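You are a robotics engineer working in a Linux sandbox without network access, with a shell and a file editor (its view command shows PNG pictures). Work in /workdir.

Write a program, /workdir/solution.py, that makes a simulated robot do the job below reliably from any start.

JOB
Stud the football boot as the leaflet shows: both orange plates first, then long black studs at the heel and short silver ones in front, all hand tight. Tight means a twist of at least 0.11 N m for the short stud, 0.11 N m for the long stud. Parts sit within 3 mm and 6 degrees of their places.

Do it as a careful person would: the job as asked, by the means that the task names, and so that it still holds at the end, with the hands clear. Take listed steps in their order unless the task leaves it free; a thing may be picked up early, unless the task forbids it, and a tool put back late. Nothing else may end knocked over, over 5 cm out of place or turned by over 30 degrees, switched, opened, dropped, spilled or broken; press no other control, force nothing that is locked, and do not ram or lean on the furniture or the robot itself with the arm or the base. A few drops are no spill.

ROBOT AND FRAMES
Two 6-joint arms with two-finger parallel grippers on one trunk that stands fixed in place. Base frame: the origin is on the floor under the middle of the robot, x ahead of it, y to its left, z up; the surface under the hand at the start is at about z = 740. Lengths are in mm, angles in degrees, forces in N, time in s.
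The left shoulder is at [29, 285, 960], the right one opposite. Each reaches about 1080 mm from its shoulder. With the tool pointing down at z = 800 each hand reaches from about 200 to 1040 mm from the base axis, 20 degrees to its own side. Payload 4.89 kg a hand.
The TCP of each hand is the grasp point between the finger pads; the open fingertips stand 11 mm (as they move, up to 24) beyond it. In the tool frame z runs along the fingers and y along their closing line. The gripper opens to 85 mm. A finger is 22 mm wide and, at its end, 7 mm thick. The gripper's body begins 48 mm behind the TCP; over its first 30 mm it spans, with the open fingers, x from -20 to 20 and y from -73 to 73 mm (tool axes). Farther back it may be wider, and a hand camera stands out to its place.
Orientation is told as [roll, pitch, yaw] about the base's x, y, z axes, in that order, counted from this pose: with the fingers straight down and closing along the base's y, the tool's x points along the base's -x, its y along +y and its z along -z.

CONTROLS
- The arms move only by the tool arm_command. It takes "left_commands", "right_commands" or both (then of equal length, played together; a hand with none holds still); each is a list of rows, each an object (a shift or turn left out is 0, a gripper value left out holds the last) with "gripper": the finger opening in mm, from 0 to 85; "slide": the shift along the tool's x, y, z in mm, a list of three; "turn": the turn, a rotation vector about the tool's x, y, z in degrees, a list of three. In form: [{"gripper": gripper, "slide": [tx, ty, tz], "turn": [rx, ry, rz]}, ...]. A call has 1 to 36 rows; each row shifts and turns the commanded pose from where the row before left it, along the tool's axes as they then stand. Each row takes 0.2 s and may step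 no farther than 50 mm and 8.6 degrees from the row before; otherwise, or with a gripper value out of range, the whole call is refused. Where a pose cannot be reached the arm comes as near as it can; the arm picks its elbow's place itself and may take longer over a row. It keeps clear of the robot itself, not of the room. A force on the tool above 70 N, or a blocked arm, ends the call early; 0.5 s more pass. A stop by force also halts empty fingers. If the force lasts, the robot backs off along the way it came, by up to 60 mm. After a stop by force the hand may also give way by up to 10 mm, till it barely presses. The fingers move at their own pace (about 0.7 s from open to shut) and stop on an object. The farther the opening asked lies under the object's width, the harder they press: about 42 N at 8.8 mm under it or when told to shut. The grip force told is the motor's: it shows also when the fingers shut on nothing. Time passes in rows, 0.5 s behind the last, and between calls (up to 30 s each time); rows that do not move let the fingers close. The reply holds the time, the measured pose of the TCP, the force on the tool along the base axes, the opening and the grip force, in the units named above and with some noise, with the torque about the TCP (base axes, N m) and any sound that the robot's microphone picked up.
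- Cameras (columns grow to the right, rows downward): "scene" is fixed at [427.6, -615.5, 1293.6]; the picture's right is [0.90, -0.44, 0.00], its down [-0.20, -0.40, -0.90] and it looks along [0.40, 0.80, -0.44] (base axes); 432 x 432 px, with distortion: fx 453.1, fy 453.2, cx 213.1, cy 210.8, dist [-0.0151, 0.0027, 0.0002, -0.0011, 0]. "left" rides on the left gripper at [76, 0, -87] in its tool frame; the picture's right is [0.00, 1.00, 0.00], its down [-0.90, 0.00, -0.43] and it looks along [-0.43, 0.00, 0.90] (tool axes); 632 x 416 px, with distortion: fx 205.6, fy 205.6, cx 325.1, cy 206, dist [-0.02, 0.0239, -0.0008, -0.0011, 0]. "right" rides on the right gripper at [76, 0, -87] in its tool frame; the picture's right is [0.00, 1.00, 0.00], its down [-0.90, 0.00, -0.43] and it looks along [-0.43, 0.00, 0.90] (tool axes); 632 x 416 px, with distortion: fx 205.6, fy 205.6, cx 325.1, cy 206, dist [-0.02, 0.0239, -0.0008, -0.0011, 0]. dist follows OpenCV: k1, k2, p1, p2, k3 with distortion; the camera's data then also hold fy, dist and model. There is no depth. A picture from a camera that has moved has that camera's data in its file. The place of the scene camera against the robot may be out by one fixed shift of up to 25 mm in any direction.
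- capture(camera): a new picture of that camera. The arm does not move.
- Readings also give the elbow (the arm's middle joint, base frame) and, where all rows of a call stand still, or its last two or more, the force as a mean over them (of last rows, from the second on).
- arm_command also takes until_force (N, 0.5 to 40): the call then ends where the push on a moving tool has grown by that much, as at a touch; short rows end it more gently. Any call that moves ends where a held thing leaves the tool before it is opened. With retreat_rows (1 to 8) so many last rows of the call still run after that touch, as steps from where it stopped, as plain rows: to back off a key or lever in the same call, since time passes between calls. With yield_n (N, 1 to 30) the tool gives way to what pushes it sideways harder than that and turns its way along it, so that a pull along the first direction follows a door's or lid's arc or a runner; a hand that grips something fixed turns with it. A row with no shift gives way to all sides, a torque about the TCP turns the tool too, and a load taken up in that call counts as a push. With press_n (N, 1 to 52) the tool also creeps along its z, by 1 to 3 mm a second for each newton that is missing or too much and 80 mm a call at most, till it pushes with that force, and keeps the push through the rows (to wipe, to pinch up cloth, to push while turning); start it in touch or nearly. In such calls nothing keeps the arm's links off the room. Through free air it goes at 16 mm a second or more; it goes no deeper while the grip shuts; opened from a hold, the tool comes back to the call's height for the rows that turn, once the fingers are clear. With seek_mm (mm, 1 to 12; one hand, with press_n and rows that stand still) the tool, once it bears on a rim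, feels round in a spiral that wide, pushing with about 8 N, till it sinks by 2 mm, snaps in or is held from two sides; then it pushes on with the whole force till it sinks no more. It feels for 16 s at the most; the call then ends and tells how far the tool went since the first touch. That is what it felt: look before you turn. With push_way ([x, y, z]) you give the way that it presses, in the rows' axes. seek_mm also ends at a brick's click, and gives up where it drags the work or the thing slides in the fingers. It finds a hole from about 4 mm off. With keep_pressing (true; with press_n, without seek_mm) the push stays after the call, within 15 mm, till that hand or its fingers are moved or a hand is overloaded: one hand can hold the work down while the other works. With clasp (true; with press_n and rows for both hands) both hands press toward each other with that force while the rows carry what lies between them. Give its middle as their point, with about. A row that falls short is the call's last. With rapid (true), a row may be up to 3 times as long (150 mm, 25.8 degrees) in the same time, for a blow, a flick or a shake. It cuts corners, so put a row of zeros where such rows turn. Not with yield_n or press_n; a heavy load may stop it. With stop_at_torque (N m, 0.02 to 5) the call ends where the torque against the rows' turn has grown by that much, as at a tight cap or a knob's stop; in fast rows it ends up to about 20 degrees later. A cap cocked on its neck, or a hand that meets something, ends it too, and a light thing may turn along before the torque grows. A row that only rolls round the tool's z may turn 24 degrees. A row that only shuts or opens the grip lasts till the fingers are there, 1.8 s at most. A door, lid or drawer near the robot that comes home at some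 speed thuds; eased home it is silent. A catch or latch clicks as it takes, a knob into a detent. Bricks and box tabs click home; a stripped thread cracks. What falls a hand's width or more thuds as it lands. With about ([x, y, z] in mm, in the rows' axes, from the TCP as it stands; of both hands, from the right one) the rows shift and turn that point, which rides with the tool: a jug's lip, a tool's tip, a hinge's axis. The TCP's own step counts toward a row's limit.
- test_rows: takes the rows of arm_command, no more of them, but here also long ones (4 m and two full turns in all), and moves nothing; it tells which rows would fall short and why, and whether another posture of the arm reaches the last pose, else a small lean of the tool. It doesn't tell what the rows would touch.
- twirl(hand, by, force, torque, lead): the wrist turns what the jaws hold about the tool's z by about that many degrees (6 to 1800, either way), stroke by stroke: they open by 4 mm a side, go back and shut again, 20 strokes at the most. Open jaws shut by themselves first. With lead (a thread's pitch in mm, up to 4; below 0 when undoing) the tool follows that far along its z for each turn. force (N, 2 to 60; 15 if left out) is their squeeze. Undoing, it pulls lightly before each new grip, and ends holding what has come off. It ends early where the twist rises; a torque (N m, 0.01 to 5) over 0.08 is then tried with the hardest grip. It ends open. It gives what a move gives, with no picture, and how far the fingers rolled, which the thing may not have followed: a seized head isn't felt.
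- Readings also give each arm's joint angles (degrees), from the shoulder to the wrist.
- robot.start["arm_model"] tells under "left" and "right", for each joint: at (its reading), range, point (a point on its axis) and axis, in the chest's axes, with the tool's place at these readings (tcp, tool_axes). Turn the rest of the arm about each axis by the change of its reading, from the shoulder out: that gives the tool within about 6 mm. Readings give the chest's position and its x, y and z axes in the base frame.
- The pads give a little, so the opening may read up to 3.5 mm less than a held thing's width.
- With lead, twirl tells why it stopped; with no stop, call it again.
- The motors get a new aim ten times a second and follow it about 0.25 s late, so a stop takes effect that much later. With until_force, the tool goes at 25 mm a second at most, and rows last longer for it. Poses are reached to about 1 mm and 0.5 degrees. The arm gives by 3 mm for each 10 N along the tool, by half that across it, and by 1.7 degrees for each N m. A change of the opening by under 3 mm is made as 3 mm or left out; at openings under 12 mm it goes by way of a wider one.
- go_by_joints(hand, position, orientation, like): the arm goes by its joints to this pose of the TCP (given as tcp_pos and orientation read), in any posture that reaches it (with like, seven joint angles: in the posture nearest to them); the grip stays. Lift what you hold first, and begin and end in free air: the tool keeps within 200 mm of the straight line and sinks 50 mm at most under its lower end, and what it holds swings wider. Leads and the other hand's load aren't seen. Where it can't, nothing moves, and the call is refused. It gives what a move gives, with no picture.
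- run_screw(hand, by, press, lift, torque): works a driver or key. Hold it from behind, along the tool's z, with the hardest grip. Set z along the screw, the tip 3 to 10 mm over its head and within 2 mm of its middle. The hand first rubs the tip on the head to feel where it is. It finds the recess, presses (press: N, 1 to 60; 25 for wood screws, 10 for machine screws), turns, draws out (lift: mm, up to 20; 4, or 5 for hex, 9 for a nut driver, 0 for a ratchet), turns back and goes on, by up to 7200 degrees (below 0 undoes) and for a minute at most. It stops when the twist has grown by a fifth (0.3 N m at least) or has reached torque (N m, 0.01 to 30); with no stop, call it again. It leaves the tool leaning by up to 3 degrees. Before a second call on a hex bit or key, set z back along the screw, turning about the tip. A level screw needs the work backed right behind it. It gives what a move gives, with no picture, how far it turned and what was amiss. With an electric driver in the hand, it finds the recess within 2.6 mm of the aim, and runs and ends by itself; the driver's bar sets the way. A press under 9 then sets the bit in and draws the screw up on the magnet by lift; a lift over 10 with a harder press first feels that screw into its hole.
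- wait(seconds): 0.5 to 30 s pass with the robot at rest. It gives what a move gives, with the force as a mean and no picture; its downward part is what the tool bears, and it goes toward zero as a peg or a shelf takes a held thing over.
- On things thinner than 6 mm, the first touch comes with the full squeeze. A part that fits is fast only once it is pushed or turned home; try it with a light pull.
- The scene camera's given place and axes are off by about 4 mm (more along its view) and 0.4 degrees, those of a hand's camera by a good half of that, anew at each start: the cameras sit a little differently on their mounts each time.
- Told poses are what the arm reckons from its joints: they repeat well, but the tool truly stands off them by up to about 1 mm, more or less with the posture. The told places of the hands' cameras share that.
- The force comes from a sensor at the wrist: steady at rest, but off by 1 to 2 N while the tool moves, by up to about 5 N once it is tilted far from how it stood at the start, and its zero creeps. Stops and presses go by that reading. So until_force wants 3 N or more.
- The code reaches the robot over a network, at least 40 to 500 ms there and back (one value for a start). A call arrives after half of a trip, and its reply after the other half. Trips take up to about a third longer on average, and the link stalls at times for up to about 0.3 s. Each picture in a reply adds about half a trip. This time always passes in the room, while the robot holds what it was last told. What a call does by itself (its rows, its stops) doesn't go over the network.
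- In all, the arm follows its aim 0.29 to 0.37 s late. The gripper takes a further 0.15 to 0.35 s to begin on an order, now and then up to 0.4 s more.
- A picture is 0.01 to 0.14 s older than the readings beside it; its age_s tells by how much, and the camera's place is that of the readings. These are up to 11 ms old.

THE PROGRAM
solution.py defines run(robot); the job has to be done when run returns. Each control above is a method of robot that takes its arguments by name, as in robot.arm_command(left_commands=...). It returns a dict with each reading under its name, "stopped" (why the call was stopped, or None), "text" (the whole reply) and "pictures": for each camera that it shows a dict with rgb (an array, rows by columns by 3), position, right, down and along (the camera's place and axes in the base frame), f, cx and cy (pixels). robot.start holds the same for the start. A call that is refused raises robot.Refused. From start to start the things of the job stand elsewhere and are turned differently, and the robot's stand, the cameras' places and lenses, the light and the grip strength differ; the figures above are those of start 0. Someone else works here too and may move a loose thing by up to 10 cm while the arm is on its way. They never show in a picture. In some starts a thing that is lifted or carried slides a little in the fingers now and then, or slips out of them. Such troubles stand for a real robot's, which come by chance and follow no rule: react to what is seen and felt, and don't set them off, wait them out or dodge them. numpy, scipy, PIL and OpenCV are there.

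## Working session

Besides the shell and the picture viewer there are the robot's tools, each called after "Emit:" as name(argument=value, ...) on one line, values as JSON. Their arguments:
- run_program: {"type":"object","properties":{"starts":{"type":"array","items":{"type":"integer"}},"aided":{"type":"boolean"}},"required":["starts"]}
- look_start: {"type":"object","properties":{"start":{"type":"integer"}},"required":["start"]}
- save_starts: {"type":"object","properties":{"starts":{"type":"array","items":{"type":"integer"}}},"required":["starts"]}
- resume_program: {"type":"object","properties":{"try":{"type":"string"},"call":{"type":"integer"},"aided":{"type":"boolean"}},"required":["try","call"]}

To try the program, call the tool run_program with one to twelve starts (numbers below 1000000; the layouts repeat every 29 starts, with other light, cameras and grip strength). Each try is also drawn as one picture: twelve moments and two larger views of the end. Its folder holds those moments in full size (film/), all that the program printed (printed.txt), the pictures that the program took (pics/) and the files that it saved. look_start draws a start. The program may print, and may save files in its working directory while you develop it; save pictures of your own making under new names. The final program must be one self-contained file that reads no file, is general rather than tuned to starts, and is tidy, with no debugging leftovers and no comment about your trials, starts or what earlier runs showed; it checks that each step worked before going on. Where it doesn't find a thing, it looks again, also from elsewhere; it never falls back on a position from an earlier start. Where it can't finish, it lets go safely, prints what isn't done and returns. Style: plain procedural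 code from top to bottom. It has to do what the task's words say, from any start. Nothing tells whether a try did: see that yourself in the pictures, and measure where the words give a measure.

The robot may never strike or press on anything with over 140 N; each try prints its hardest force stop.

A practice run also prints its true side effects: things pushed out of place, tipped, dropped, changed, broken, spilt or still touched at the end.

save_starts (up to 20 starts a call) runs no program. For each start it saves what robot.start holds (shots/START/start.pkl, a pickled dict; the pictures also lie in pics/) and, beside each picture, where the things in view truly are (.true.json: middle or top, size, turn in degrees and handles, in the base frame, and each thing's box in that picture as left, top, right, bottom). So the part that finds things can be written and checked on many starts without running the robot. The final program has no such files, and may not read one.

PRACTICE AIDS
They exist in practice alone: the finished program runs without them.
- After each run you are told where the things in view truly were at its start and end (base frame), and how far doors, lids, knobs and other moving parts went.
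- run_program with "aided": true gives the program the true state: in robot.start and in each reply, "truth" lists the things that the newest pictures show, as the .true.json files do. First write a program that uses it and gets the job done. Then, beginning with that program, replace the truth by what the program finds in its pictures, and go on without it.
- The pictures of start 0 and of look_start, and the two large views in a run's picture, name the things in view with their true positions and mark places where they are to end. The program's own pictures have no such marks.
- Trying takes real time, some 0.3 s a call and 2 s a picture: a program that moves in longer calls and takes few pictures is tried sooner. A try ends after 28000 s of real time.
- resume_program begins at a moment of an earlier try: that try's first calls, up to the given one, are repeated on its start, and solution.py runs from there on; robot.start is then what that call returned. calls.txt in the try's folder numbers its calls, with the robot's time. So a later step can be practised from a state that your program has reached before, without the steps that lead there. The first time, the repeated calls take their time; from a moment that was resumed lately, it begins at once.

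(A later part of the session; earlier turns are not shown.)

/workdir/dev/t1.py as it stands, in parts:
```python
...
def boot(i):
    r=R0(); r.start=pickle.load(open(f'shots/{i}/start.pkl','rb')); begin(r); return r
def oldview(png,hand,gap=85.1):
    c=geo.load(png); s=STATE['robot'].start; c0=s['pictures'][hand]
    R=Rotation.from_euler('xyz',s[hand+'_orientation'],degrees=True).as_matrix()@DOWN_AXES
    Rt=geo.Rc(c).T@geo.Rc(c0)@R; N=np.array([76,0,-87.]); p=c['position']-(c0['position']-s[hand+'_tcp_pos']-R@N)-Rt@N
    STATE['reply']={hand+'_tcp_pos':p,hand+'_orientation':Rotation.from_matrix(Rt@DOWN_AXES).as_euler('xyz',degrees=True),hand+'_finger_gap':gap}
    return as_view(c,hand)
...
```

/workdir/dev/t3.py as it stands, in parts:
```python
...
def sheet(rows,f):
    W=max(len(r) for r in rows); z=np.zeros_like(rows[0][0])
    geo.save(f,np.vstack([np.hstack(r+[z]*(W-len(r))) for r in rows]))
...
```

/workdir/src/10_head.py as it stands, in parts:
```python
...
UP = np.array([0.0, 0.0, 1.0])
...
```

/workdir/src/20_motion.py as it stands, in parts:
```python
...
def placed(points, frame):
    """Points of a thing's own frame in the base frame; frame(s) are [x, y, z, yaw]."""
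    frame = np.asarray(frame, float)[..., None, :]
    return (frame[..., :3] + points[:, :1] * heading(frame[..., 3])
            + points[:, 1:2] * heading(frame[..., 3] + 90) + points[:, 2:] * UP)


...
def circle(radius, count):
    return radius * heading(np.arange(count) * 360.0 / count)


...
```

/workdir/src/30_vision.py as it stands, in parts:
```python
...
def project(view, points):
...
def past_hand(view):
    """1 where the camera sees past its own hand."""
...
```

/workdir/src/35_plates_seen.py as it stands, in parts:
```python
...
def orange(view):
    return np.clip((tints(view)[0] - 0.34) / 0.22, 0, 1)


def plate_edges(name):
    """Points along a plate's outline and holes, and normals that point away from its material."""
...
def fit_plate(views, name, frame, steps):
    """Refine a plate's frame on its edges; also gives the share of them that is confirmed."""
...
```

```bash
cd /workdir; cat dev/log.py dev/e2.py dev/e3.py; cat dev/t1.py dev/t2.py dev/t3.py dev/t4.py dev/t6.py dev/m.py
```

```text
# ---- dev logging
import pickle, time
np.set_printoptions(precision=1, suppress=True, linewidth=200)
LOG = open("log.txt", "w")
def log(*a):
    print(*a, file=LOG); LOG.flush()
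def r1(v, n=1): return np.round(np.array(v, float), n).tolist()
class Logged:
    def __init__(self, robot):
        self.robot, self.start, self.Refused, self.n = robot, robot.start, robot.Refused, 0
    def capture(self, camera):
        r = self.robot.capture(camera=camera); self.n += 1
        self.truth = r.get("truth", [])
        rec = {"picture": r["pictures"][camera], "hand": camera, "truth": self.truth,
               "reply": {k: v for k, v in STATE["reply"].items() if k not in ("pictures", "text", "truth")},
               "now": {k: v for k, v in r.items() if k not in ("pictures", "text", "truth")},
               "state": {k: v for k, v in STATE.items() if k not in ("robot", "reply")}}
        pickle.dump(rec, open("v_%03d.pkl" % self.n, "wb"))
        cv2.imwrite("v_%03d.png" % self.n, rec["picture"]["rgb"][..., ::-1])
        log("#%d capture" % self.n, camera)
        return r
    def __getattr__(self, name):
        def call(**kw):
            r = getattr(self.robot, name)(**kw); self.n += 1
            for h in HANDS:
                if h + "_commands" in kw or kw.get("hand") == h:
                    log("#%d t%.1f %s n%d" % (self.n, r["t"], h[0], len(kw.get(h + "_commands", []))),
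                        {k: v for k, v in kw.items() if "commands" not in k} or "", r1(r[h + "_tcp_pos"]), r1(r[h + "_orientation"]),
                        "F", r1(r[h + "_ft_force"]), "T", r1(r[h + "_ft_torque"], 3), "g", r[h + "_finger_gap"], r[h + "_grasp_force"],
                        ("STOP " + r["stopped"][:150]) if r["stopped"] else "")
            for l in r["text"].split("\n"):
                if any(w in l.lower() for w in ("sound", "heard", "click", "thud", "crack", "seek", "sank", "short")): log("    >>", l[:260])
            return r
        return call
def tru(hand, name, near=None):
    STATE["robot"].capture(camera=hand)
    out = [t for t in STATE["robot"].truth if name in t["name"] and (near is None or np.linalg.norm(np.array(t["centre"]) - near) < 30)]
    for t in out: log("   truth", t["name"], t["centre"], t.get("yaw"), t.get("tilt"), t.get("foot_top_z"))
    return out
def holding(point, yaw, lean, offset):
    pose = np.append(point, [yaw, lean])
    return shifted(pose, -axes_of(pose) @ offset)
def settle(hand, pose):
    play(hand, path_steps(hand, [pose], step=10) + [pose])
    for _ in range(1):
        miss = pose[:3] - reading(hand, "tcp_pos")
        if np.hypot(*miss[:2]) < 0.8: break
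        play(hand, [shifted(aim(hand), 0.8 * miss)] * 2)
def touch_down(hand, depth, force=4):
    return play(hand, path_steps(hand, [shifted(aim(hand), -depth * UP)], step=1.5), until_force=force)
def spin(h, by, **o):
    a = aim(h); return play(h, between(a, a + [0, 0, 0, by, 0], 1, 23.5), **o)
def run(robot):
    begin(Logged(robot)); h = "left"
    park("right")
    move(h, np.array([825, 90, 985, 0, 0.])); play(h, [aim(h)])
    v = look(h); boot = find_boot([v]); log("boot left", r1(boot, 2))
    yaw = -87.0; off = np.array([0, 0, fingertip(10) + 6.5])
    pick = holding(np.array([739, 244, 760.]), yaw, 0, off)
    travel(h, shifted(pick, 25 * UP), opening=30)
    settle(h, shifted(pick, 12 * UP))
    touch_down(h, 12); play(h, [0])
    c = placed(np.array([[-1.5, 2.0, 0.]]), boot)[0]; c[2] = SOLE
    put = holding(c, boot[3], 0, off)
    travel(h, shifted(put, 25 * UP)); settle(h, shifted(put, 8 * UP))
    touch_down(h, 11)
    play(h, [30]); take_measured_as_aim(h); park(h)
    h = "right"
    move(h, np.array([820, 20, 975, 0, 0.])); play(h, [aim(h)]); tru(h, "forefoot")
    off = np.array([0, 0, fingertip(18) + 2.5])
    pick = holding(np.array([727, -159, 760.]), 20, 0, off)
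    travel(h, shifted(pick, 35 * UP), opening=34); play(h, [aim(h)]); look(h)
    settle(h, shifted(pick, 18 * UP)); look(h); touch_down(h, 18); look(h); play(h, [0]); look(h)
    s = placed(at_height(SOCKETS, MOUTH), boot * [1, 1, 0, 1])[5]; ah = ahead_at(h, s)
    put = holding(s, ah + 160, 0, off); log("put", put, posture(h, put)["slack"])
    travel(h, shifted(put, 25 * UP)); look(h); settle(h, shifted(put, 9 * UP)); look(h)
    touch_down(h, 9); tru(h, "stud", s)
    play(h, [shifted(aim(h), -1.5 * UP)])
    for k in range(4): spin(h, -80)
    tru(h, "stud", s)
    a = aim(h); play(h, [shifted(a, 1.5 * UP), shifted(a, 3 * UP), shifted(a, 3 * UP)]); tru(h, "stud", s); play(h, [a])
    for k in range(5):
        play(h, [25]); move(h, holding(s, aim(h)[3], 0, off), step=5)
        spin(h, ah + 160 - aim(h)[3], until_force=6) if k == 0 else spin(h, ah + 160 - aim(h)[3])
        play(h, [0]); spin(h, -320, stop_at_torque=0.12); play(h, [aim(h)] * 3)
    tru(h, "stud", s); play(h, [28]); park(h)
def boot_point(x, y, z):
    return placed(np.array([[x, y, z]], float), STATE["boot"] * [1, 1, 0, 1])[0]
def in_sight(view_from, point, cloud):
    ray = unit(view_from - point); d = (cloud - point) @ ray
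    side = np.linalg.norm(cloud - point - d[:, None] * ray, axis=1)
    return not ((d > 30) & (d < np.linalg.norm(view_from - point)) & (side < 16)).any()
def close_views(hand, point, cloud, count=2):
    found = []
    ahead = ahead_at(hand, point)
    for back, lean, turn in itertools.product((35, 70, 130), (0, -15, 15, 30), (0, 45, -45, 90, -90, 135, -135)):
        pose = holding(point, ahead + turn, lean, np.array([0, 0, 20 + back]))
        eye = pose[:3] + axes_of(pose) @ STATE["mount"][hand]
        if all(unit(eye - point) @ e < 0.83 for e, _ in found) and in_sight(eye, point, cloud):
            way = way_in(hand, pose, 40, cloud)
            if way: found.append((unit(eye - point), way + [pose]))
        if len(found) == count: break
    return [w for _, w in found]
def run(robot):
    begin(Logged(robot)); T = []
    for h, y in (("left", 200), ("right", -100)):
        make_way_for(h)
        move(h, np.array([700, y, 1080, 0, 15.])); v = look(h); b = find_boot([v]); log("survey", h, b); T += STATE["robot"].truth
        if b is not None: STATE["boot"] = b
        p = within_reach(h, np.append(boot_point(-45, -15, 990), [STATE["boot"][3] + 90, 0]))
        move(h, p); v = look(h); b = find_boot([v]); log("close", h, None if b is None else r1(b, 2))
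        if b is not None: STATE["boot"] = b
        x = -330 if h == "left" else 170
        move(h, within_reach(h, np.append(boot_point(x, -60, 1000), [STATE["boot"][3] + 90, 0]))); look(h); T += STATE["robot"].truth
    studs = list({tuple(t["centre"]): t for t in T if t["name"] in ("short stud", "long stud")}.values())
    cloud = np.vstack([boot_cloud()] + [np.array(t["centre"]) + circle(9, 6) + [0, 0, 12] for t in studs])
    loose = [t for t in studs if t["centre"][2] < 760]
    pick = loose + [t for t in studs if t["centre"][2] > 760 and "short" in t["name"]][:1] + [t for t in studs if t["centre"][2] > 760 and "long" in t["name"]][:1]
    for t in pick:
        P = np.array(t["centre"]); ways = close_views("right", P, cloud, 3 if t in loose else 2); log(t, len(ways))
        for w in ways:
            travel("right", w, opening=40); look("right")
    park("right")
import sys,pickle,time; sys.path.insert(0,'dev')
import glob
exec(''.join(open(f).read() for f in sorted(glob.glob('src/*.py'))))
import geo
np.set_printoptions(precision=2,suppress=True,linewidth=170)
class R0: pass
def boot(i):
    r=R0(); r.start=pickle.load(open(f'shots/{i}/start.pkl','rb')); begin(r); return r
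def oldview(png,hand,gap=85.1):
    c=geo.load(png); s=STATE['robot'].start; c0=s['pictures'][hand]
    R=Rotation.from_euler('xyz',s[hand+'_orientation'],degrees=True).as_matrix()@DOWN_AXES
    Rt=geo.Rc(c).T@geo.Rc(c0)@R; N=np.array([76,0,-87.]); p=c['position']-(c0['position']-s[hand+'_tcp_pos']-R@N)-Rt@N
    STATE['reply']={hand+'_tcp_pos':p,hand+'_orientation':Rotation.from_matrix(Rt@DOWN_AXES).as_euler('xyz',degrees=True),hand+'_finger_gap':gap}
    return as_view(c,hand)
if __name__=='__main__':
    t=time.time(); boot(0); print(time.time()-t,STATE['arms'],STATE['mount'],STATE['aim'])
    print(posture('right',np.array([834.9,41.1,920.7,0,0])),posture('right',np.array([810,-40,923,-157.2,0]))['roll'],posture('left',aim('left'))['roll'])
    vs=[oldview(f'runs/005_start0/pics/{n:03d}_right.png','right') for n in (3,8,11,13,15,18,20,23)]
    for v in vs:
        t=time.time(); f=find_boot([v]); print(v['tcp'],f, None if f is None else (fit_sockets([v],f)[1],placed(at_height(SOCKETS,895),f)[4]),time.time()-t)
    ims=[(v['rgb']*(.5+.5*past_hand(v)[...,None])).clip(0,255).astype(np.uint8) for v in (vs[3],oldview('runs/005_start0/pics/028_right.png','right',40.3))]
    ims=[(255*(i/255)**.6).astype(np.uint8) for i in ims]
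    geo.save('v/a.png',np.hstack(ims))
exec(open('/workdir/dev/t1.py').read().split("if __name__")[0])
def rect(view, frame, z, half, res=0.2):
    xs=np.arange(-half[0],half[0]+1e-6,res); ys=np.arange(half[1],-half[1]-1e-6,-res)
    X,Y=np.meshgrid(xs,ys); P=placed(np.c_[X.ravel(),Y.ravel(),0*X.ravel()],[frame[0],frame[1],z,frame[3]])
    uv=project(view,P).reshape(*X.shape,2).astype(np.float32)
    im=cv2.remap(view['rgb'],uv[...,0],uv[...,1],cv2.INTER_CUBIC).clip(0,255).astype(np.uint8)
    return im
def grid(im,half,res=0.2,step=10):
    im=im.copy()
    for x in range(-(half[0]//step)*step,half[0]+1,step):
        for y in range(-(half[1]//step)*step,half[1]+1,step):
            cv2.drawMarker(im,(int(round((x+half[0])/res)),int(round((half[1]-y)/res))),(0,255,255) if x or y else (255,0,255),0,5)
    return im
def loadv(f):
    r=pickle.load(open(f,'rb')); STATE.update(r['state']); STATE['reply']=r['reply']; v=as_view(r['picture'],r['hand']); v['truth']=r['truth']; return v
exec(open('/workdir/dev/t2.py').read())
import re,ast
def stud_sets(run):
    out=[];cur=None
    for l in open(run+'/log.txt'):
        if l.startswith("{'name'"): cur=(ast.literal_eval(l[:l.rindex('}')+1]),[]); out.append(cur)
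        m=re.match(r'#(\d+) capture',l)
        if m and cur: cur[1].append(loadv(run+'/v_%03d.pkl'%int(m[1])))
    return [o for o in out if o[1]]
def crop(v,P,h=30,s=3):
    u=project(v,np.array(P,float)).round().astype(int); im=np.pad(v['rgb'].clip(0,255).astype(np.uint8),((h,h),(h,h),(0,0)))
    return cv2.resize(im[u[1]:u[1]+2*h,u[0]:u[0]+2*h],None,fx=s,fy=s,interpolation=cv2.INTER_CUBIC),u-h
def sheet(rows,f):
    W=max(len(r) for r in rows); z=np.zeros_like(rows[0][0])
    geo.save(f,np.vstack([np.hstack(r+[z]*(W-len(r))) for r in rows]))
def draw(v,kind,pose,P,h=30,s=3,gam=0.7):
    im,c=crop(v,P,h,s); im=(255*(im/255)**gam).astype(np.uint8)
    ax=stud_axis(np.array([pose[3]]),np.array([pose[4]])); mid=pose[:3]+STUD_LENGTH[kind]/2*ax[0]
    pts,_,w=stud_edges(kind,ax,unit(v['position']-mid))
    for p in (project(v,mid+pts[0])[w[0]>0.05]-c+.5)*s-.5:
        x,y=p.round().astype(int)
        if 0<=x<im.shape[1] and 0<=y<im.shape[0]: im[y,x]=(0,255,0)
    return im
exec(open('/workdir/dev/t3.py').read())
rows=[];rng=np.random.default_rng(0)
for r in sorted(glob.glob(sys.argv[1])):
    row=[]
    for t,vs in stud_sets(r):
        kind=t['name'].split()[0]; t0=time.time(); P=np.array(t['centre'])
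        f=fit_stud(vs,kind,P+rng.uniform(-4,4,3),(0,29,98,180),9,7.5)
        p=f[0][1]; ax=stud_axis(p[3],p[4]); 
        other=fit_stud(vs,'long' if kind=='short' else 'short',P,(0,98),6,6)[0][0]
        print(r[-7:],kind,t['tilt'],len(vs),'err',p[:3]+ax*(STUD_LENGTH[kind]-4)/2-P,'yaw',p[3],[(int(q[4]),round(float(s),1)) for s,q in f],'other %.1f'%other,'%.1fs'%(time.time()-t0))
        row+=[draw(v,kind,p,P) for v in vs]
    if row: rows.append(row)
sheet(rows,'v/a.png')
exec(open('/workdir/dev/t3.py').read())
for r in sorted(glob.glob('runs/013_*')):
    for n in (3,5,7,10,14):
        v=loadv(r+'/v_%03d.pkl'%n); STATE['boot']=loadv(r+'/v_014.pkl') and STATE['boot']; STATE['done']=[]
        T=v['truth']; out=[]
        if n in (3,7):
            for name in PLATES:
                t0=time.time(); f=spot_plate(v,name); t=[t for t in T if t['name']==name+' plate']
                if f is not None and t:
                    g,q=fit_plate([v],name,f,[2,2,3,3]); t=t[0]
                    print(r[-7:],n,name,'rough',f[:2]-t['centre'][:2],f[2],round(wrap(f[3]-t['yaw'])),'fit',g[:2]-t['centre'][:2],round(g[2],1),round(wrap(g[3]-t['yaw']),1),'q%.2f %.1fs'%(q,time.time()-t0))
                else: print(r[-7:],n,name,f,len(t))
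        if n in (10,14):
            S=[t for t in T if t['name'] in('short stud','long stud')]; t0=time.time()
            for k,m,c in stud_spots(v,BOARD):
                d=[np.linalg.norm(m[:2]-t['centre'][:2]) for t in S]; j=np.argmin(d)
                loc=placed(np.array([m-STATE['boot']*[1,1,0,1]@np.eye(4)[:,:3]]),[0,0,0,-STATE['boot'][3]])[0]
                out.append('%s%.2f:%s'%(k[0],c,'%.0f%s'%(d[j],S[j]['name'][0]) if d[j]<15 else 'X(%.0f,%.0f)'%tuple(loc[:2])))
            print(r[-7:],n,len(S),' '.join(out),'%.1fs'%(time.time()-t0))
import sys,cv2,numpy as np
# usage: m.py out scale cols files...
out,sc,cols=sys.argv[1],float(sys.argv[2]),int(sys.argv[3])
ims=[]
for f in sys.argv[4:]:
    box=None
    if ':' in f: f,b=f.split(':'); box=list(map(int,b.split(',')))
    im=cv2.imread(f)
    if box: im=im[box[1]:box[3],box[0]:box[2]]
    im=cv2.resize(im,None,fx=sc,fy=sc,interpolation=cv2.INTER_CUBIC if sc>=1 else cv2.INTER_AREA)
    cv2.putText(im,f.split('/')[-1][:-4],(3,14),0,.45,(0,255,255),1); ims.append(im)
H=max(i.shape[0] for i in ims);W=max(i.shape[1] for i in ims)
ims=[cv2.copyMakeBorder(i,0,H-i.shape[0],0,W-i.shape[1],0) for i in ims]
while len(ims)%cols: ims.append(np.zeros_like(ims[0]))
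cv2.imwrite(out,np.vstack([np.hstack(ims[j:j+cols]) for j in range(0,len(ims),cols)]))
```

```bash
cd /workdir; cat v/truth.txt | cut -c1-260 | head -130
```

```text
0 [533.2, 174.1, 1136.5] [569.1, -201.9, 1126.9] [ 427.6 -615.5 1293.6]
     forefoot plate [739.0, 244.0, 768.0] [90.0, 83.0, 16.0] -87.0 0 [760.0, 776.0]
     heel plate [842.0, 251.0, 762.0] [44.0, 66.0, 5.0] -87.0 0 [760.0, 765.0]
     long stud [736.0, -110.0, 768.0] [19.0, 19.0, 24.0] -101.0 0 [756.0, 780.0]
     long stud [779.0, -169.0, 768.0] [19.0, 19.0, 24.0] -101.0 0 [756.0, 780.0]
     short stud [727.0, -159.0, 765.0] [19.0, 19.0, 19.0] -101.0 0 [756.0, 775.0]
     short stud [746.0, -61.0, 765.0] [19.0, 19.0, 19.0] -101.0 0 [756.0, 775.0]
     short stud [789.0, -120.0, 765.0] [19.0, 19.0, 19.0] -101.0 0 [756.0, 775.0]
     short stud [897.0, -141.0, 750.0] [19.0, 19.0, 19.0] 120.0 0 [740.0, 759.0]
     stud holder [763.0, -115.0, 750.0] [150.0, 100.0, 20.0] -101.0 0 [740.0, 760.0]
1 [543.6, 393.1, 1116.8] [546.7, -122.3, 1100.0] [ 335.6  958.2 1194.5]
     forefoot plate [812.0, 530.0, 768.0] [90.0, 83.0, 16.0] -107.0 0 [760.0, 776.0]
     heel plate [911.0, 501.0, 762.0] [44.0, 66.0, 5.0] -107.0 0 [760.0, 765.0]
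     long stud [726.0, 27.0, 768.0] [19.0, 19.0, 24.0] -72.0 0 [756.0, 780.0]
     long stud [793.0, -4.0, 768.0] [19.0, 19.0, 24.0] -72.0 0 [756.0, 780.0]
     short stud [711.0, 75.0, 765.0] [19.0, 19.0, 19.0] -72.0 0 [756.0, 775.0]
     short stud [741.0, -20.0, 765.0] [19.0, 19.0, 19.0] -72.0 0 [756.0, 775.0]
     short stud [778.0, 44.0, 765.0] [19.0, 19.0, 19.0] -72.0 0 [756.0, 775.0]
     short stud [907.0, 110.0, 750.0] [19.0, 19.0, 19.0] 22.0 0 [740.0, 759.0]
     stud holder [752.0, 35.0, 750.0] [150.0, 100.0, 20.0] -72.0 0 [740.0, 760.0]
2 [628.5, 394.3, 1099.3] [513.1, -224.7, 1164.8] [ 120.9 -487.1 1141.5]
     forefoot plate [797.0, 382.0, 768.0] [90.0, 83.0, 16.0] -67.0 0 [760.0, 776.0]
     heel plate [891.0, 423.0, 762.0] [44.0, 66.0, 5.0] -67.0 0 [760.0, 765.0]
     long stud [763.0, -103.0, 768.0] [19.0, 19.0, 24.0] -59.0 0 [756.0, 780.0]
     long stud [835.0, -118.0, 768.0] [19.0, 19.0, 24.0] -59.0 0 [756.0, 780.0]
     plate rest [838.0, 400.0, 750.0] [110.0, 200.0, 20.0] -67.0 0 [740.0, 760.0]
     short stud [737.0, -60.0, 765.0] [19.0, 19.0, 19.0] -59.0 0 [756.0, 775.0]
     short stud [789.0, -146.0, 765.0] [19.0, 19.0, 19.0] -59.0 0 [756.0, 775.0]
     short stud [809.0, -75.0, 765.0] [19.0, 19.0, 19.0] -59.0 0 [756.0, 775.0]
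     short stud [841.0, 4.0, 749.0] [19.0, 19.0, 19.0] 120.0 97 [737.0, 761.0]
3 [578.5, 169.6, 1092.5] [561.2, -237.2, 1105.4] [ 300.1 -602.3 1282.9]
     forefoot plate [715.0, 213.0, 768.0] [90.0, 83.0, 16.0] -64.0 0 [760.0, 776.0]
     heel plate [807.0, 259.0, 762.0] [44.0, 66.0, 5.0] -64.0 0 [760.0, 765.0]
     long stud [748.0, -173.0, 768.0] [19.0, 19.0, 24.0] -118.0 0 [756.0, 780.0]
     long stud [821.0, -268.0, 748.0] [19.0, 19.0, 24.0] -164.0 100 [735.0, 761.0]
     plate rest [755.0, 233.0, 750.0] [110.0, 200.0, 20.0] -64.0 0 [740.0, 760.0]
     short stud [724.0, -217.0, 765.0] [19.0, 19.0, 19.0] -118.0 0 [756.0, 775.0]
     short stud [772.0, -128.0, 765.0] [19.0, 19.0, 19.0] -118.0 0 [756.0, 775.0]
     short stud [796.0, -198.0, 765.0] [19.0, 19.0, 19.0] -118.0 0 [756.0, 775.0]
     short stud [819.0, -154.0, 765.0] [19.0, 19.0, 19.0] -118.0 0 [756.0, 775.0]
     stud holder [772.0, -185.0, 750.0] [150.0, 100.0, 20.0] -118.0 0 [740.0, 760.0]
4 [543.9, 135.6, 1153.8] [676.6, -398.4, 1081.7] [ 205.6 -572.5 1250.3]
     forefoot plate [828.0, 276.0, 768.0] [90.0, 83.0, 16.0] -53.0 0 [760.0, 776.0]
     heel plate [909.0, 339.0, 762.0] [44.0, 66.0, 5.0] -53.0 0 [760.0, 765.0]
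     long stud [830.0, -226.0, 768.0] [19.0, 19.0, 24.0] -114.0 0 [756.0, 780.0]
     long stud [859.0, -294.0, 768.0] [19.0, 19.0, 24.0] -114.0 0 [756.0, 780.0]
     short stud [810.0, -272.0, 765.0] [19.0, 19.0, 19.0] -114.0 0 [756.0, 775.0]
     short stud [851.0, -180.0, 765.0] [19.0, 19.0, 19.0] -114.0 0 [756.0, 775.0]
     short stud [880.0, -248.0, 765.0] [19.0, 19.0, 19.0] -114.0 0 [756.0, 775.0]
     short stud [965.0, -229.0, 749.0] [19.0, 19.0, 19.0] 69.0 97 [735.0, 763.0]
     stud holder [855.0, -237.0, 750.0] [150.0, 100.0, 20.0] -114.0 0 [740.0, 760.0]
5 [523.6, 200.6, 1136.9] [592.7, -282.6, 1108.5] [ 214.7 -633.1 1186.3]
     forefoot plate [737.0, 297.0, 768.0] [90.0, 83.0, 16.0] -67.0 0 [760.0, 776.0]
     heel plate [831.0, 338.0, 762.0] [44.0, 66.0, 5.0] -67.0 0 [760.0, 765.0]
     long stud [692.0, -228.0, 768.0] [19.0, 19.0, 24.0] -127.0 0 [756.0, 780.0]
     long stud [706.0, -300.0, 768.0] [19.0, 19.0, 24.0] -127.0 0 [756.0, 780.0]
     short stud [663.0, -268.0, 765.0] [19.0, 19.0, 19.0] -127.0 0 [756.0, 775.0]
     short stud [722.0, -188.0, 765.0] [19.0, 19.0, 19.0] -127.0 0 [756.0, 775.0]
     short stud [736.0, -260.0, 765.0] [19.0, 19.0, 19.0] -127.0 0 [756.0, 775.0]
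     short stud [896.0, -131.0, 750.0] [19.0, 19.0, 19.0] -5.0 0 [740.0, 759.0]
     stud holder [714.0, -244.0, 750.0] [150.0, 100.0, 20.0] -127.0 0 [740.0, 760.0]
6 [545.1, 130.9, 1127.2] [571.9, -279.8, 1148.2] [ 213.8 -628.6 1178.4]
     forefoot plate [681.0, 284.0, 768.0] [90.0, 83.0, 16.0] -105.0 0 [760.0, 776.0]
     heel plate [781.0, 259.0, 762.0] [44.0, 66.0, 5.0] -105.0 0 [760.0, 765.0]
     long stud [787.0, -268.0, 768.0] [19.0, 19.0, 24.0] -71.0 0 [756.0, 780.0]
     long stud [854.0, -298.0, 768.0] [19.0, 19.0, 24.0] -71.0 0 [756.0, 780.0]
     plate rest [725.0, 274.0, 750.0] [110.0, 200.0, 20.0] -105.0 0 [740.0, 760.0]
     short stud [771.0, -221.0, 765.0] [19.0, 19.0, 19.0] -71.0 0 [756.0, 775.0]
     short stud [803.0, -316.0, 765.0] [19.0, 19.0, 19.0] -71.0 0 [756.0, 775.0]
     short stud [838.0, -251.0, 765.0] [19.0, 19.0, 19.0] -71.0 0 [756.0, 775.0]
     short stud [904.0, -110.0, 750.0] [19.0, 19.0, 19.0] -8.0 0 [740.0, 759.0]
7 [536.0, 163.4, 1154.3] [538.4, -336.0, 1077.1] [  -9.4  893.4 1409.3]
     forefoot plate [815.0, 283.0, 768.0] [90.0, 83.0, 16.0] -60.0 0 [760.0, 776.0]
     heel plate [903.0, 335.0, 762.0] [44.0, 66.0, 5.0] -60.0 0 [760.0, 765.0]
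     long stud [669.0, -242.0, 768.0] [19.0, 19.0, 24.0] -82.0 0 [756.0, 780.0]
     long stud [729.0, -284.0, 768.0] [19.0, 19.0, 24.0] -82.0 0 [756.0, 780.0]
     short stud [662.0, -192.0, 765.0] [19.0, 19.0, 19.0] -82.0 0 [756.0, 775.0]
     short stud [676.0, -292.0, 765.0] [19.0, 19.0, 19.0] -82.0 0 [756.0, 775.0]
     short stud [723.0, -235.0, 765.0] [19.0, 19.0, 19.0] -82.0 0 [756.0, 775.0]
     short stud [781.0, -168.0, 749.0] [19.0, 19.0, 19.0] 105.0 97 [735.0, 763.0]
     stud holder [696.0, -238.0, 750.0] [150.0, 100.0, 20.0] -82.0 0 [740.0, 760.0]
8 [530.2, 181.5, 1103.4] [530.4, -339.9, 1179.2] [ 106.5 -958.1 1418.2]
     forefoot plate [765.0, 297.0, 768.0] [90.0, 83.0, 16.0] -129.0 0 [760.0, 776.0]
     heel plate [846.0, 234.0, 762.0] [44.0, 66.0, 5.0] -129.0 0 [760.0, 765.0]
     long stud [720.0, -285.0, 768.0] [19.0, 19.0, 24.0] -121.0 0 [756.0, 780.0]
     long stud [740.0, -356.0, 768.0] [19.0, 19.0, 24.0] -121.0 0 [756.0, 780.0]
     short stud [694.0, -328.0, 765.0] [19.0, 19.0, 19.0] -121.0 0 [756.0, 775.0]
     short stud [746.0, -243.0, 765.0] [19.0, 19.0, 19.0] -121.0 0 [756.0, 775.0]
     short stud [766.0, -313.0, 765.0] [19.0, 19.0, 19.0] -121.0 0 [756.0, 775.0]
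     short stud [865.0, -186.0, 750.0] [19.0, 19.0, 19.0] 139.0 0 [740.0, 759.0]
9 [547.5, 121.3, 1147.0] [538.7, -329.0, 1139.0] [ 136.1 -534.5 1295. ]
     forefoot plate [701.0, 270.0, 768.0] [90.0, 83.0, 16.0] -90.0 0 [760.0, 776.0]
     heel plate [804.0, 271.0, 762.0] [44.0, 66.0, 5.0] -90.0 0 [760.0, 765.0]
     long stud [783.0, -268.0, 768.0] [19.0, 19.0, 24.0] -63.0 0 [756.0, 780.0]
     long stud [854.0, -289.0, 768.0] [19.0, 19.0, 24.0] -63.0 0 [756.0, 780.0]
     short stud [760.0, -224.0, 765.0] [19.0, 19.0, 19.0] -63.0 0 [756.0, 775.0]
     short stud [806.0, -313.0, 765.0] [19.0, 19.0, 19.0] -63.0 0 [756.0, 775.0]
     short stud [809.0, -199.0, 765.0] [19.0, 19.0, 19.0] -63.0 0 [756.0, 775.0]
     short stud [831.0, -244.0, 765.0] [19.0, 19.0, 19.0] -63.0 0 [756.0, 775.0]
10 [545.6, 128.4, 1107.6] [496.6, -259.9, 1168.2] [ 384.   723.7 1100.8]
     forefoot plate [725.0, 183.0, 768.0] [90.0, 83.0, 16.0] -62.0 0 [760.0, 776.0]
     heel plate [814.0, 233.0, 762.0] [44.0, 66.0, 5.0] -62.0 0 [760.0, 765.0]
     long stud [653.0, -237.0, 768.0] [19.0, 19.0, 24.0] -76.0 0 [756.0, 780.0]
     long stud [717.0, -273.0, 768.0] [19.0, 19.0, 24.0] -76.0 0 [756.0, 780.0]
     plate rest [763.0, 205.0, 750.0] [110.0, 200.0, 20.0] -62.0 0 [740.0, 760.0]
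     short stud [641.0, -189.0, 765.0] [19.0, 19.0, 19.0] -76.0 0 [756.0, 775.0]
     short stud [665.0, -286.0, 765.0] [19.0, 19.0, 19.0] -76.0 0 [756.0, 775.0]
     short stud [693.0, -176.0, 765.0] [19.0, 19.0, 19.0] -76.0 0 [756.0, 775.0]
     short stud [705.0, -224.0, 765.0] [19.0, 19.0, 19.0] -76.0 0 [756.0, 775.0]
11 [530.4, 181.7, 1106.5] [590.2, -345.1, 1116.5] [ 232.8 -680.9 1116.6]
     forefoot plate [718.0, 148.0, 768.0] [90.0, 83.0, 16.0] -84.0 0 [760.0, 776.0]
     heel plate [820.0, 160.0, 762.0] [44.0, 66.0, 5.0] -84.0 0 [760.0, 765.0]
     long stud [791.0, -278.0, 768.0] [19.0, 19.0, 24.0] -87.0 0 [756.0, 780.0]
     long stud [880.0, -309.0, 751.0] [19.0, 19.0, 24.0] -33.0 29 [735.0, 768.0]
     plate rest [763.0, 154.0, 750.0] [110.0, 200.0, 20.0] -84.0 0 [740.0, 760.0]
     short stud [789.0, -228.0, 765.0] [19.0, 19.0, 19.0] -87.0 0 [756.0, 775.0]
     short stud [794.0, -328.0, 765.0] [19.0, 19.0, 19.0] -87.0 0 [756.0, 775.0]
     short stud [843.0, -226.0, 765.0] [19.0, 19.0, 19.0] -87.0 0 [756.0, 775.0]
     short stud [845.0, -276.0, 765.0] [19.0, 19.0, 19.0] -87.0 0 [756.0, 775.0]
     stud holder [818.0, -277.0, 750.0] [150.0, 100.0, 20.0] -87.0 0 [740.0, 760.0]
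12 [634.1, 364.3, 1072.9] [577.0, -176.5, 1139.0] [ 574.1  171.3 1809. ]
     forefoot plate [744.0, 488.0, 768.0] [90.0, 83.0, 16.0] -89.0 0 [760.0, 776.0]
     heel plate [846.0, 491.0, 762.0] [44.0, 66.0, 5.0] -89.0 0 [760.0, 765.0]
     long stud [865.0, -61.0, 768.0] [19.0, 19.0, 24.0] -76.0 0 [756.0, 780.0]
     long stud [929.0, -97.0, 768.0] [19.0, 19.0, 24.0] -76.0 0 [756.0, 780.0]
     plate rest [788.0, 490.0, 750.0] [110.0, 200.0, 20.0] -89.0 0 [740.0, 760.0]
     short stud [853.0, -13.0, 765.0] [19.0, 19.0, 19.0] -76.0 0 [756.0, 775.0]
     short stud [877.0, -110.0, 765.0] [19.0, 19.0, 19.0] -76.0 0 [756.0, 775.0]
     short stud [907.0, 106.0, 750.0] [19.0, 19.0, 19.0] 16.0 0 [740.0, 759.0]
     short stud [917.0, -48.0, 765.0] [19.0, 19.0, 19.0] -76.0 0 [756.0, 775.0]
```

View /workdir/start0/pics/000_scene.png

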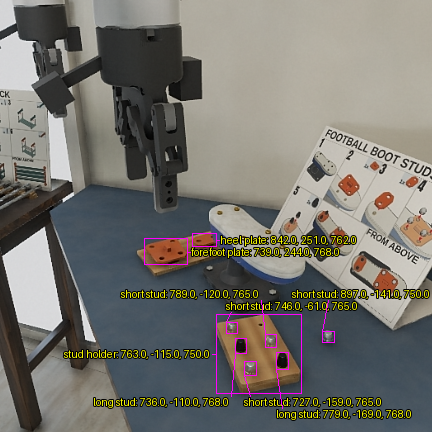

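```bash
cd /workdir; python3 dev/m.py v/a.png 0.9 3 runs/013_start{31,40,46}/v_003.png runs/013_start{31,40,46}/v_007.png runs/013_start{31,40,46}/v_014.png; python3 dev/t6.py 'x' 2>&1 | cut -c1-250 | head -50
```

```text
start31 3 forefoot rough [6.93 5.25] 740.0 -3 fit [2.99 0.06] 752.9 0.6 q0.21 0.8s
start31 3 heel rough [10.97  6.16] 740.0 7 fit [ 2.72 -0.41] 752.9 -0.5 q0.19 0.4s
start31 7 forefoot rough [ 2.92 -2.75] 740.0 -3 fit [ 1.74 -1.87] 753.2 0.4 q0.23 0.8s
start31 7 heel rough [ 6.96 -1.84] 740.0 -3 fit [ 1.27 -2.15] 754.8 5.1 q0.25 0.4s
start31 10 6 l1.14:5l l1.14:4l s0.74:X(155,186) s0.71:X(63,186) s0.71:X(81,186) s0.61:X(-235,-80) s0.58:3s s0.56:1s s0.54:X(-120,-17) s0.52:2s s0.50:X(-341,-129) s0.47:X(-230,-38) s0.46:X(-203,-107) s0.44:1s l0.44:X(-284,15) s0.43:X(-298,6) s0.41:X(-
start31 14 6 s1.89:X(-255,-94) l1.05:2l l0.94:1l s0.68:2s s0.68:2s s0.63:1s s0.61:X(99,182) s0.57:X(-209,-78) s0.57:X(-305,-18) s0.56:X(-229,-31) s0.56:1s l0.55:X(-230,-55) s0.55:X(-250,-45) l0.52:X(-244,-85) l0.49:X(-262,-45) s0.45:X(205,-121) s0.35
start32 3 forefoot rough [ 0.47 -0.35] 760.0 4 fit [-2.28 -0.97] 767.5 0.2 q0.22 0.7s
start32 3 heel rough [-3.44 -2.52] 760.0 -6 fit [-9.63 -3.9 ] 774.8 0.1 q0.20 0.4s
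start32 7 forefoot rough [ 0.47 -0.35] 760.0 4 fit [1.6  0.46] 764.1 0.9 q0.30 0.8s
start32 7 heel rough [-1.44 -0.53] 760.0 4 fit [-3.81  0.04] 774.8 1.4 q0.25 0.4s
start32 10 6 l1.20:3l l0.88:1l s0.78:X(121,185) s0.73:3s s0.68:X(-283,-81) s0.64:X(-157,-34) s0.56:3s s0.51:X(142,-153) s0.51:2s l0.50:X(-221,-169) s0.50:4s l0.49:X(-241,-129) l0.46:X(-272,-196) s0.46:X(-217,-115) s0.45:X(-251,-51) s0.43:X(-220,-153)
start32 14 6 s1.61:X(-222,-150) s1.31:X(-282,-68) l0.95:0l s0.77:2s l0.77:2l s0.76:2s s0.65:1s l0.64:X(-272,-57) s0.64:X(-186,-156) s0.63:1s s0.59:X(-160,-37) l0.57:X(-212,-128) l0.53:X(-239,-128) s0.53:X(-210,-108) s0.52:X(136,-146) s0.49:X(209,-105
start33 3 forefoot rough [-0.6   0.02] 760.0 3 fit [-2.17 -1.23] 765.1 0.2 q0.23 0.7s
start33 3 heel rough [-1.64 -2.93] 760.0 3 fit [-6.95 -4.62] 768.3 -0.1 q0.21 0.4s
start33 7 forefoot rough [1.4  0.02] 760.0 3 fit [-0.73  0.83] 764.2 0.2 q0.27 0.7s
start33 7 heel rough [-1.64 -0.93] 760.0 3 fit [-5.52 -1.56] 768.4 0.8 q0.27 0.4s
start33 10 6 l1.37:6l l1.36:4l s0.89:X(97,184) s0.71:2s s0.61:X(-160,-34) s0.60:1s s0.53:1s s0.52:X(-210,-27) s0.51:1s s0.49:X(-326,55) l0.48:X(206,99) l0.45:X(-293,-51) l0.43:X(-276,21) l0.42:X(-336,52) l0.41:X(152,63) l0.40:X(-318,76) s0.39:X(-22,-
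start33 14 6 l1.23:4l l1.15:4l s0.81:1s s0.75:X(-308,-29) s0.74:1s s0.71:X(34,182) s0.70:X(106,182) s0.69:1s s0.68:X(134,182) s0.61:1s s0.56:X(-300,-78) s0.54:X(-164,-37) l0.44:X(-295,-50) l0.42:X(202,98) s0.42:X(224,-30) s0.42:X(173,67) s0.42:X(188,
start36 3 forefoot rough [-1.54 -1.54] 760.0 0 fit [-4.6  -2.29] 766.8 0.1 q0.24 0.7s
start36 3 heel rough [-3.15 -2.18] 760.0 0 fit [-11.03  -5.8 ] 771.5 1.6 q0.21 0.4s
start36 7 forefoot rough [-1.52  0.46] 760.0 0 fit [-2.02  0.84] 765.0 0.1 q0.29 0.7s
start36 7 heel rough [-3.14 -0.18] 760.0 0 fit [-8.7  -1.49] 771.9 2.1 q0.27 0.4s
start36 10 6 l1.10:7l l1.00:5l s0.78:X(111,184) s0.74:4s s0.67:2s s0.65:2s s0.58:X(-252,-21) s0.56:2s s0.51:X(-218,-49) s0.48:X(-161,-33) s0.40:X(152,-120) s0.39:X(-326,51) s0.39:X(248,-179) s0.39:X(-129,-14) s0.37:X(205,-185) s0.36:X(-270,-82) l0.35
start36 14 6 l1.03:2l s0.99:X(-284,-37) l0.93:3l s0.73:4s s0.65:3s s0.65:3s s0.59:3s s0.55:X(74,182) s0.54:X(123,182) s0.53:X(-212,-45) s0.52:X(163,-114) l0.49:X(-256,-31) s0.45:X(-263,-75) s0.44:X(-162,-35) s0.36:X(206,-181) l0.34:X(-257,-58) s0.34:
start40 3 forefoot rough [ 6.69 -2.29] 740.0 4 fit [ 2.81 -2.41] 754.8 0.5 q0.22 0.7s
start40 3 heel rough [-1.34 -0.09] 760.0 4 fit [ 1.29 -1.66] 756.8 2.4 q0.20 0.4s
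start40 7 forefoot rough [ 0.69 -4.3 ] 740.0 4 fit [ 1.82 -2.11] 754.8 0.1 q0.29 0.7s
start40 7 heel rough [ 0.66 -0.09] 760.0 4 fit [-0.03 -0.9 ] 762.6 3.6 q0.25 0.4s
start40 10 6 l1.26:3l s0.61:1s s0.60:X(-228,-164) l0.56:X(-233,-177) s0.53:3s l0.51:7l s0.48:X(-221,-54) s0.47:3s s0.44:X(-124,-19) l0.43:X(-239,-132) l0.43:X(-246,-53) s0.42:2s s0.41:X(-158,-36) s0.40:X(-206,-185) s0.38:X(-263,-60) l0.38:X(-273,-74)
start40 14 6 s1.05:X(-224,-131) l0.97:2l l0.71:5l s0.62:1s l0.60:X(-241,-54) s0.60:1s s0.60:X(-213,-176) s0.59:2s s0.57:2s l0.55:X(-207,-143) s0.53:X(-200,-120) l0.50:X(-220,-119) s0.50:X(-209,-50) s0.39:X(222,-23) s0.35:X(-161,-37) s0.35:X(136,-98) 
start46 3 forefoot rough [-0.52 -2.63] 760.0 -5 fit [-1.39 -3.07] 764.1 -0.1 q0.24 0.7s
start46 3 heel rough [-3.59 -1.78] 760.0 -175 fit [-8.27 -4.16] 772.9 178.1 q0.19 0.4s
start46 7 forefoot rough [-0.51 -0.63] 760.0 -5 fit [0.74 0.74] 763.1 -1.3 q0.28 0.7s
start46 7 heel rough [-1.58  0.21] 760.0 175 fit [-2.77  2.34] 769.9 179.3 q0.26 0.4s
start46 10 6 s1.33:X(-365,-188) l1.22:4l l1.14:3l s0.68:X(115,186) s0.67:X(90,186) s0.59:X(-162,-34) s0.52:1s s0.52:0s s0.52:2s s0.49:X(-269,-191) s0.47:1s l0.46:X(-257,-161) l0.44:X(-218,-84) l0.44:X(-276,-203) s0.44:X(-267,-116) s0.43:X(-248,-167) 
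start46 14 6 l0.98:0l l0.91:1l s0.69:1s s0.64:X(-226,-65) s0.60:0s s0.59:2s s0.57:X(93,182) s0.56:X(120,182) s0.54:1s s0.52:X(-164,-35) s0.50:X(-302,-62) s0.49:X(-251,-105) l0.48:X(-212,-62) s0.45:X(144,-126) l0.43:X(-239,-56) l0.42:X(-257,-92) s0.36
```

View /workdir/v/a.png

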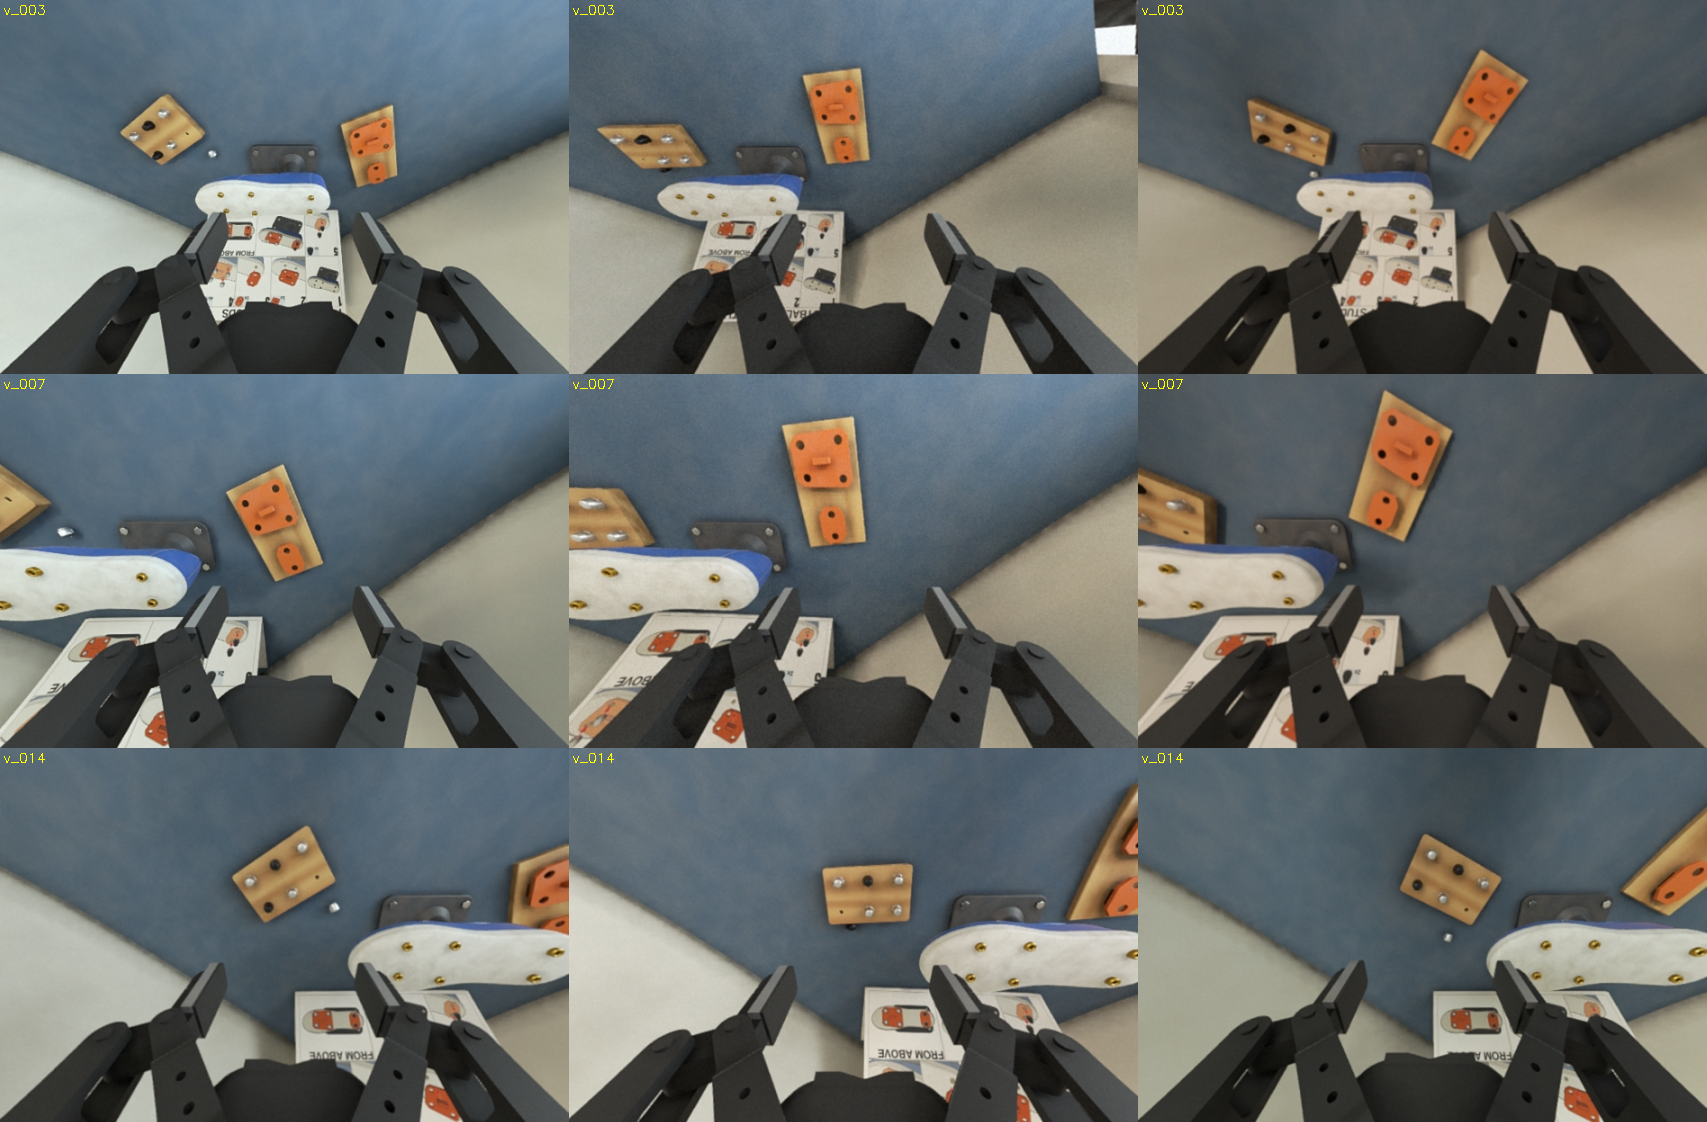

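```bash
cd /workdir; ls runs/010_start0/pics | grep png | tr '\n' ' '; cat > dev/t7.py <<'EOF'
exec(open('/workdir/dev/t3.py').read())
boot(0)
def show(v,name,f,s=2):
    im=cv2.resize(v['rgb'].clip(0,255).astype(np.uint8),None,fx=s,fy=s,interpolation=cv2.INTER_CUBIC)
    o=cv2.resize((orange(v)*past_hand(v)*200+past_hand(v)*50).astype(np.uint8),None,fx=s,fy=s)[...,None].repeat(3,2)
    pts,n=plate_edges(name); e=placed(pts,f); out=placed(n,f*[0,0,0,1]); hid=((v['position']-e)*out).sum(-1,keepdims=True)<0
    for p in (project(v,e+hid*5*UP)+.5)*s-.5:
        for i in (im,o): cv2.circle(i,tuple(p.round().astype(int).tolist()),1,(0,255,0),-1)
    u=(project(v,f[:3])*s).astype(int); a=np.clip(u-[220,170],0,[632*s-440,416*s-340])
    return [i[a[1]:a[1]+340,a[0]:a[0]+440] for i in (im,o)]
rows=[]
for n,name,f0,gap in ((7,'forefoot',[739,244,760,-87],85),(11,'forefoot',[739,244,760,-87],30),(35,'heel',[842,251,760,-87],62)):
    v=oldview('runs/010_start0/pics/%03d_left.png'%n,'left',gap); f0=np.array(f0,float)
    f,q=fit_plate([v],name,f0+[2,-2,0,3],[2,2,3,3]); print(n,v['tcp'],f-f0,q)
    rows.append(show(v,name,f0)+show(v,name,f))
sheet(rows,'v/a.png')
EOF
python3 dev/t7.py
```

```text
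000_left.png 000_right.png 000_scene.png 003_left.png 007_left.png 011_left.png 014_left.png 016_left.png 018_left.png 021_left.png 025_left.png 029_left.png 033_left.png 035_left.png 040_left.png 043_left.png 045_left.png 047_left.png 050_left.png 054_left.png 058_left.png 062_left.png 7 [739.48 243.9  832.2 ] [ 2.12  0.12 -1.41  0.09] 0.3634432
11 [738.22 243.74 807.1 ] [ 1.94  0.25 -1.59  0.66] 0.55305487
35 [841.3  250.95 821.98] [ 0.06 -0.44  0.28 -0.19] 0.5145657
```

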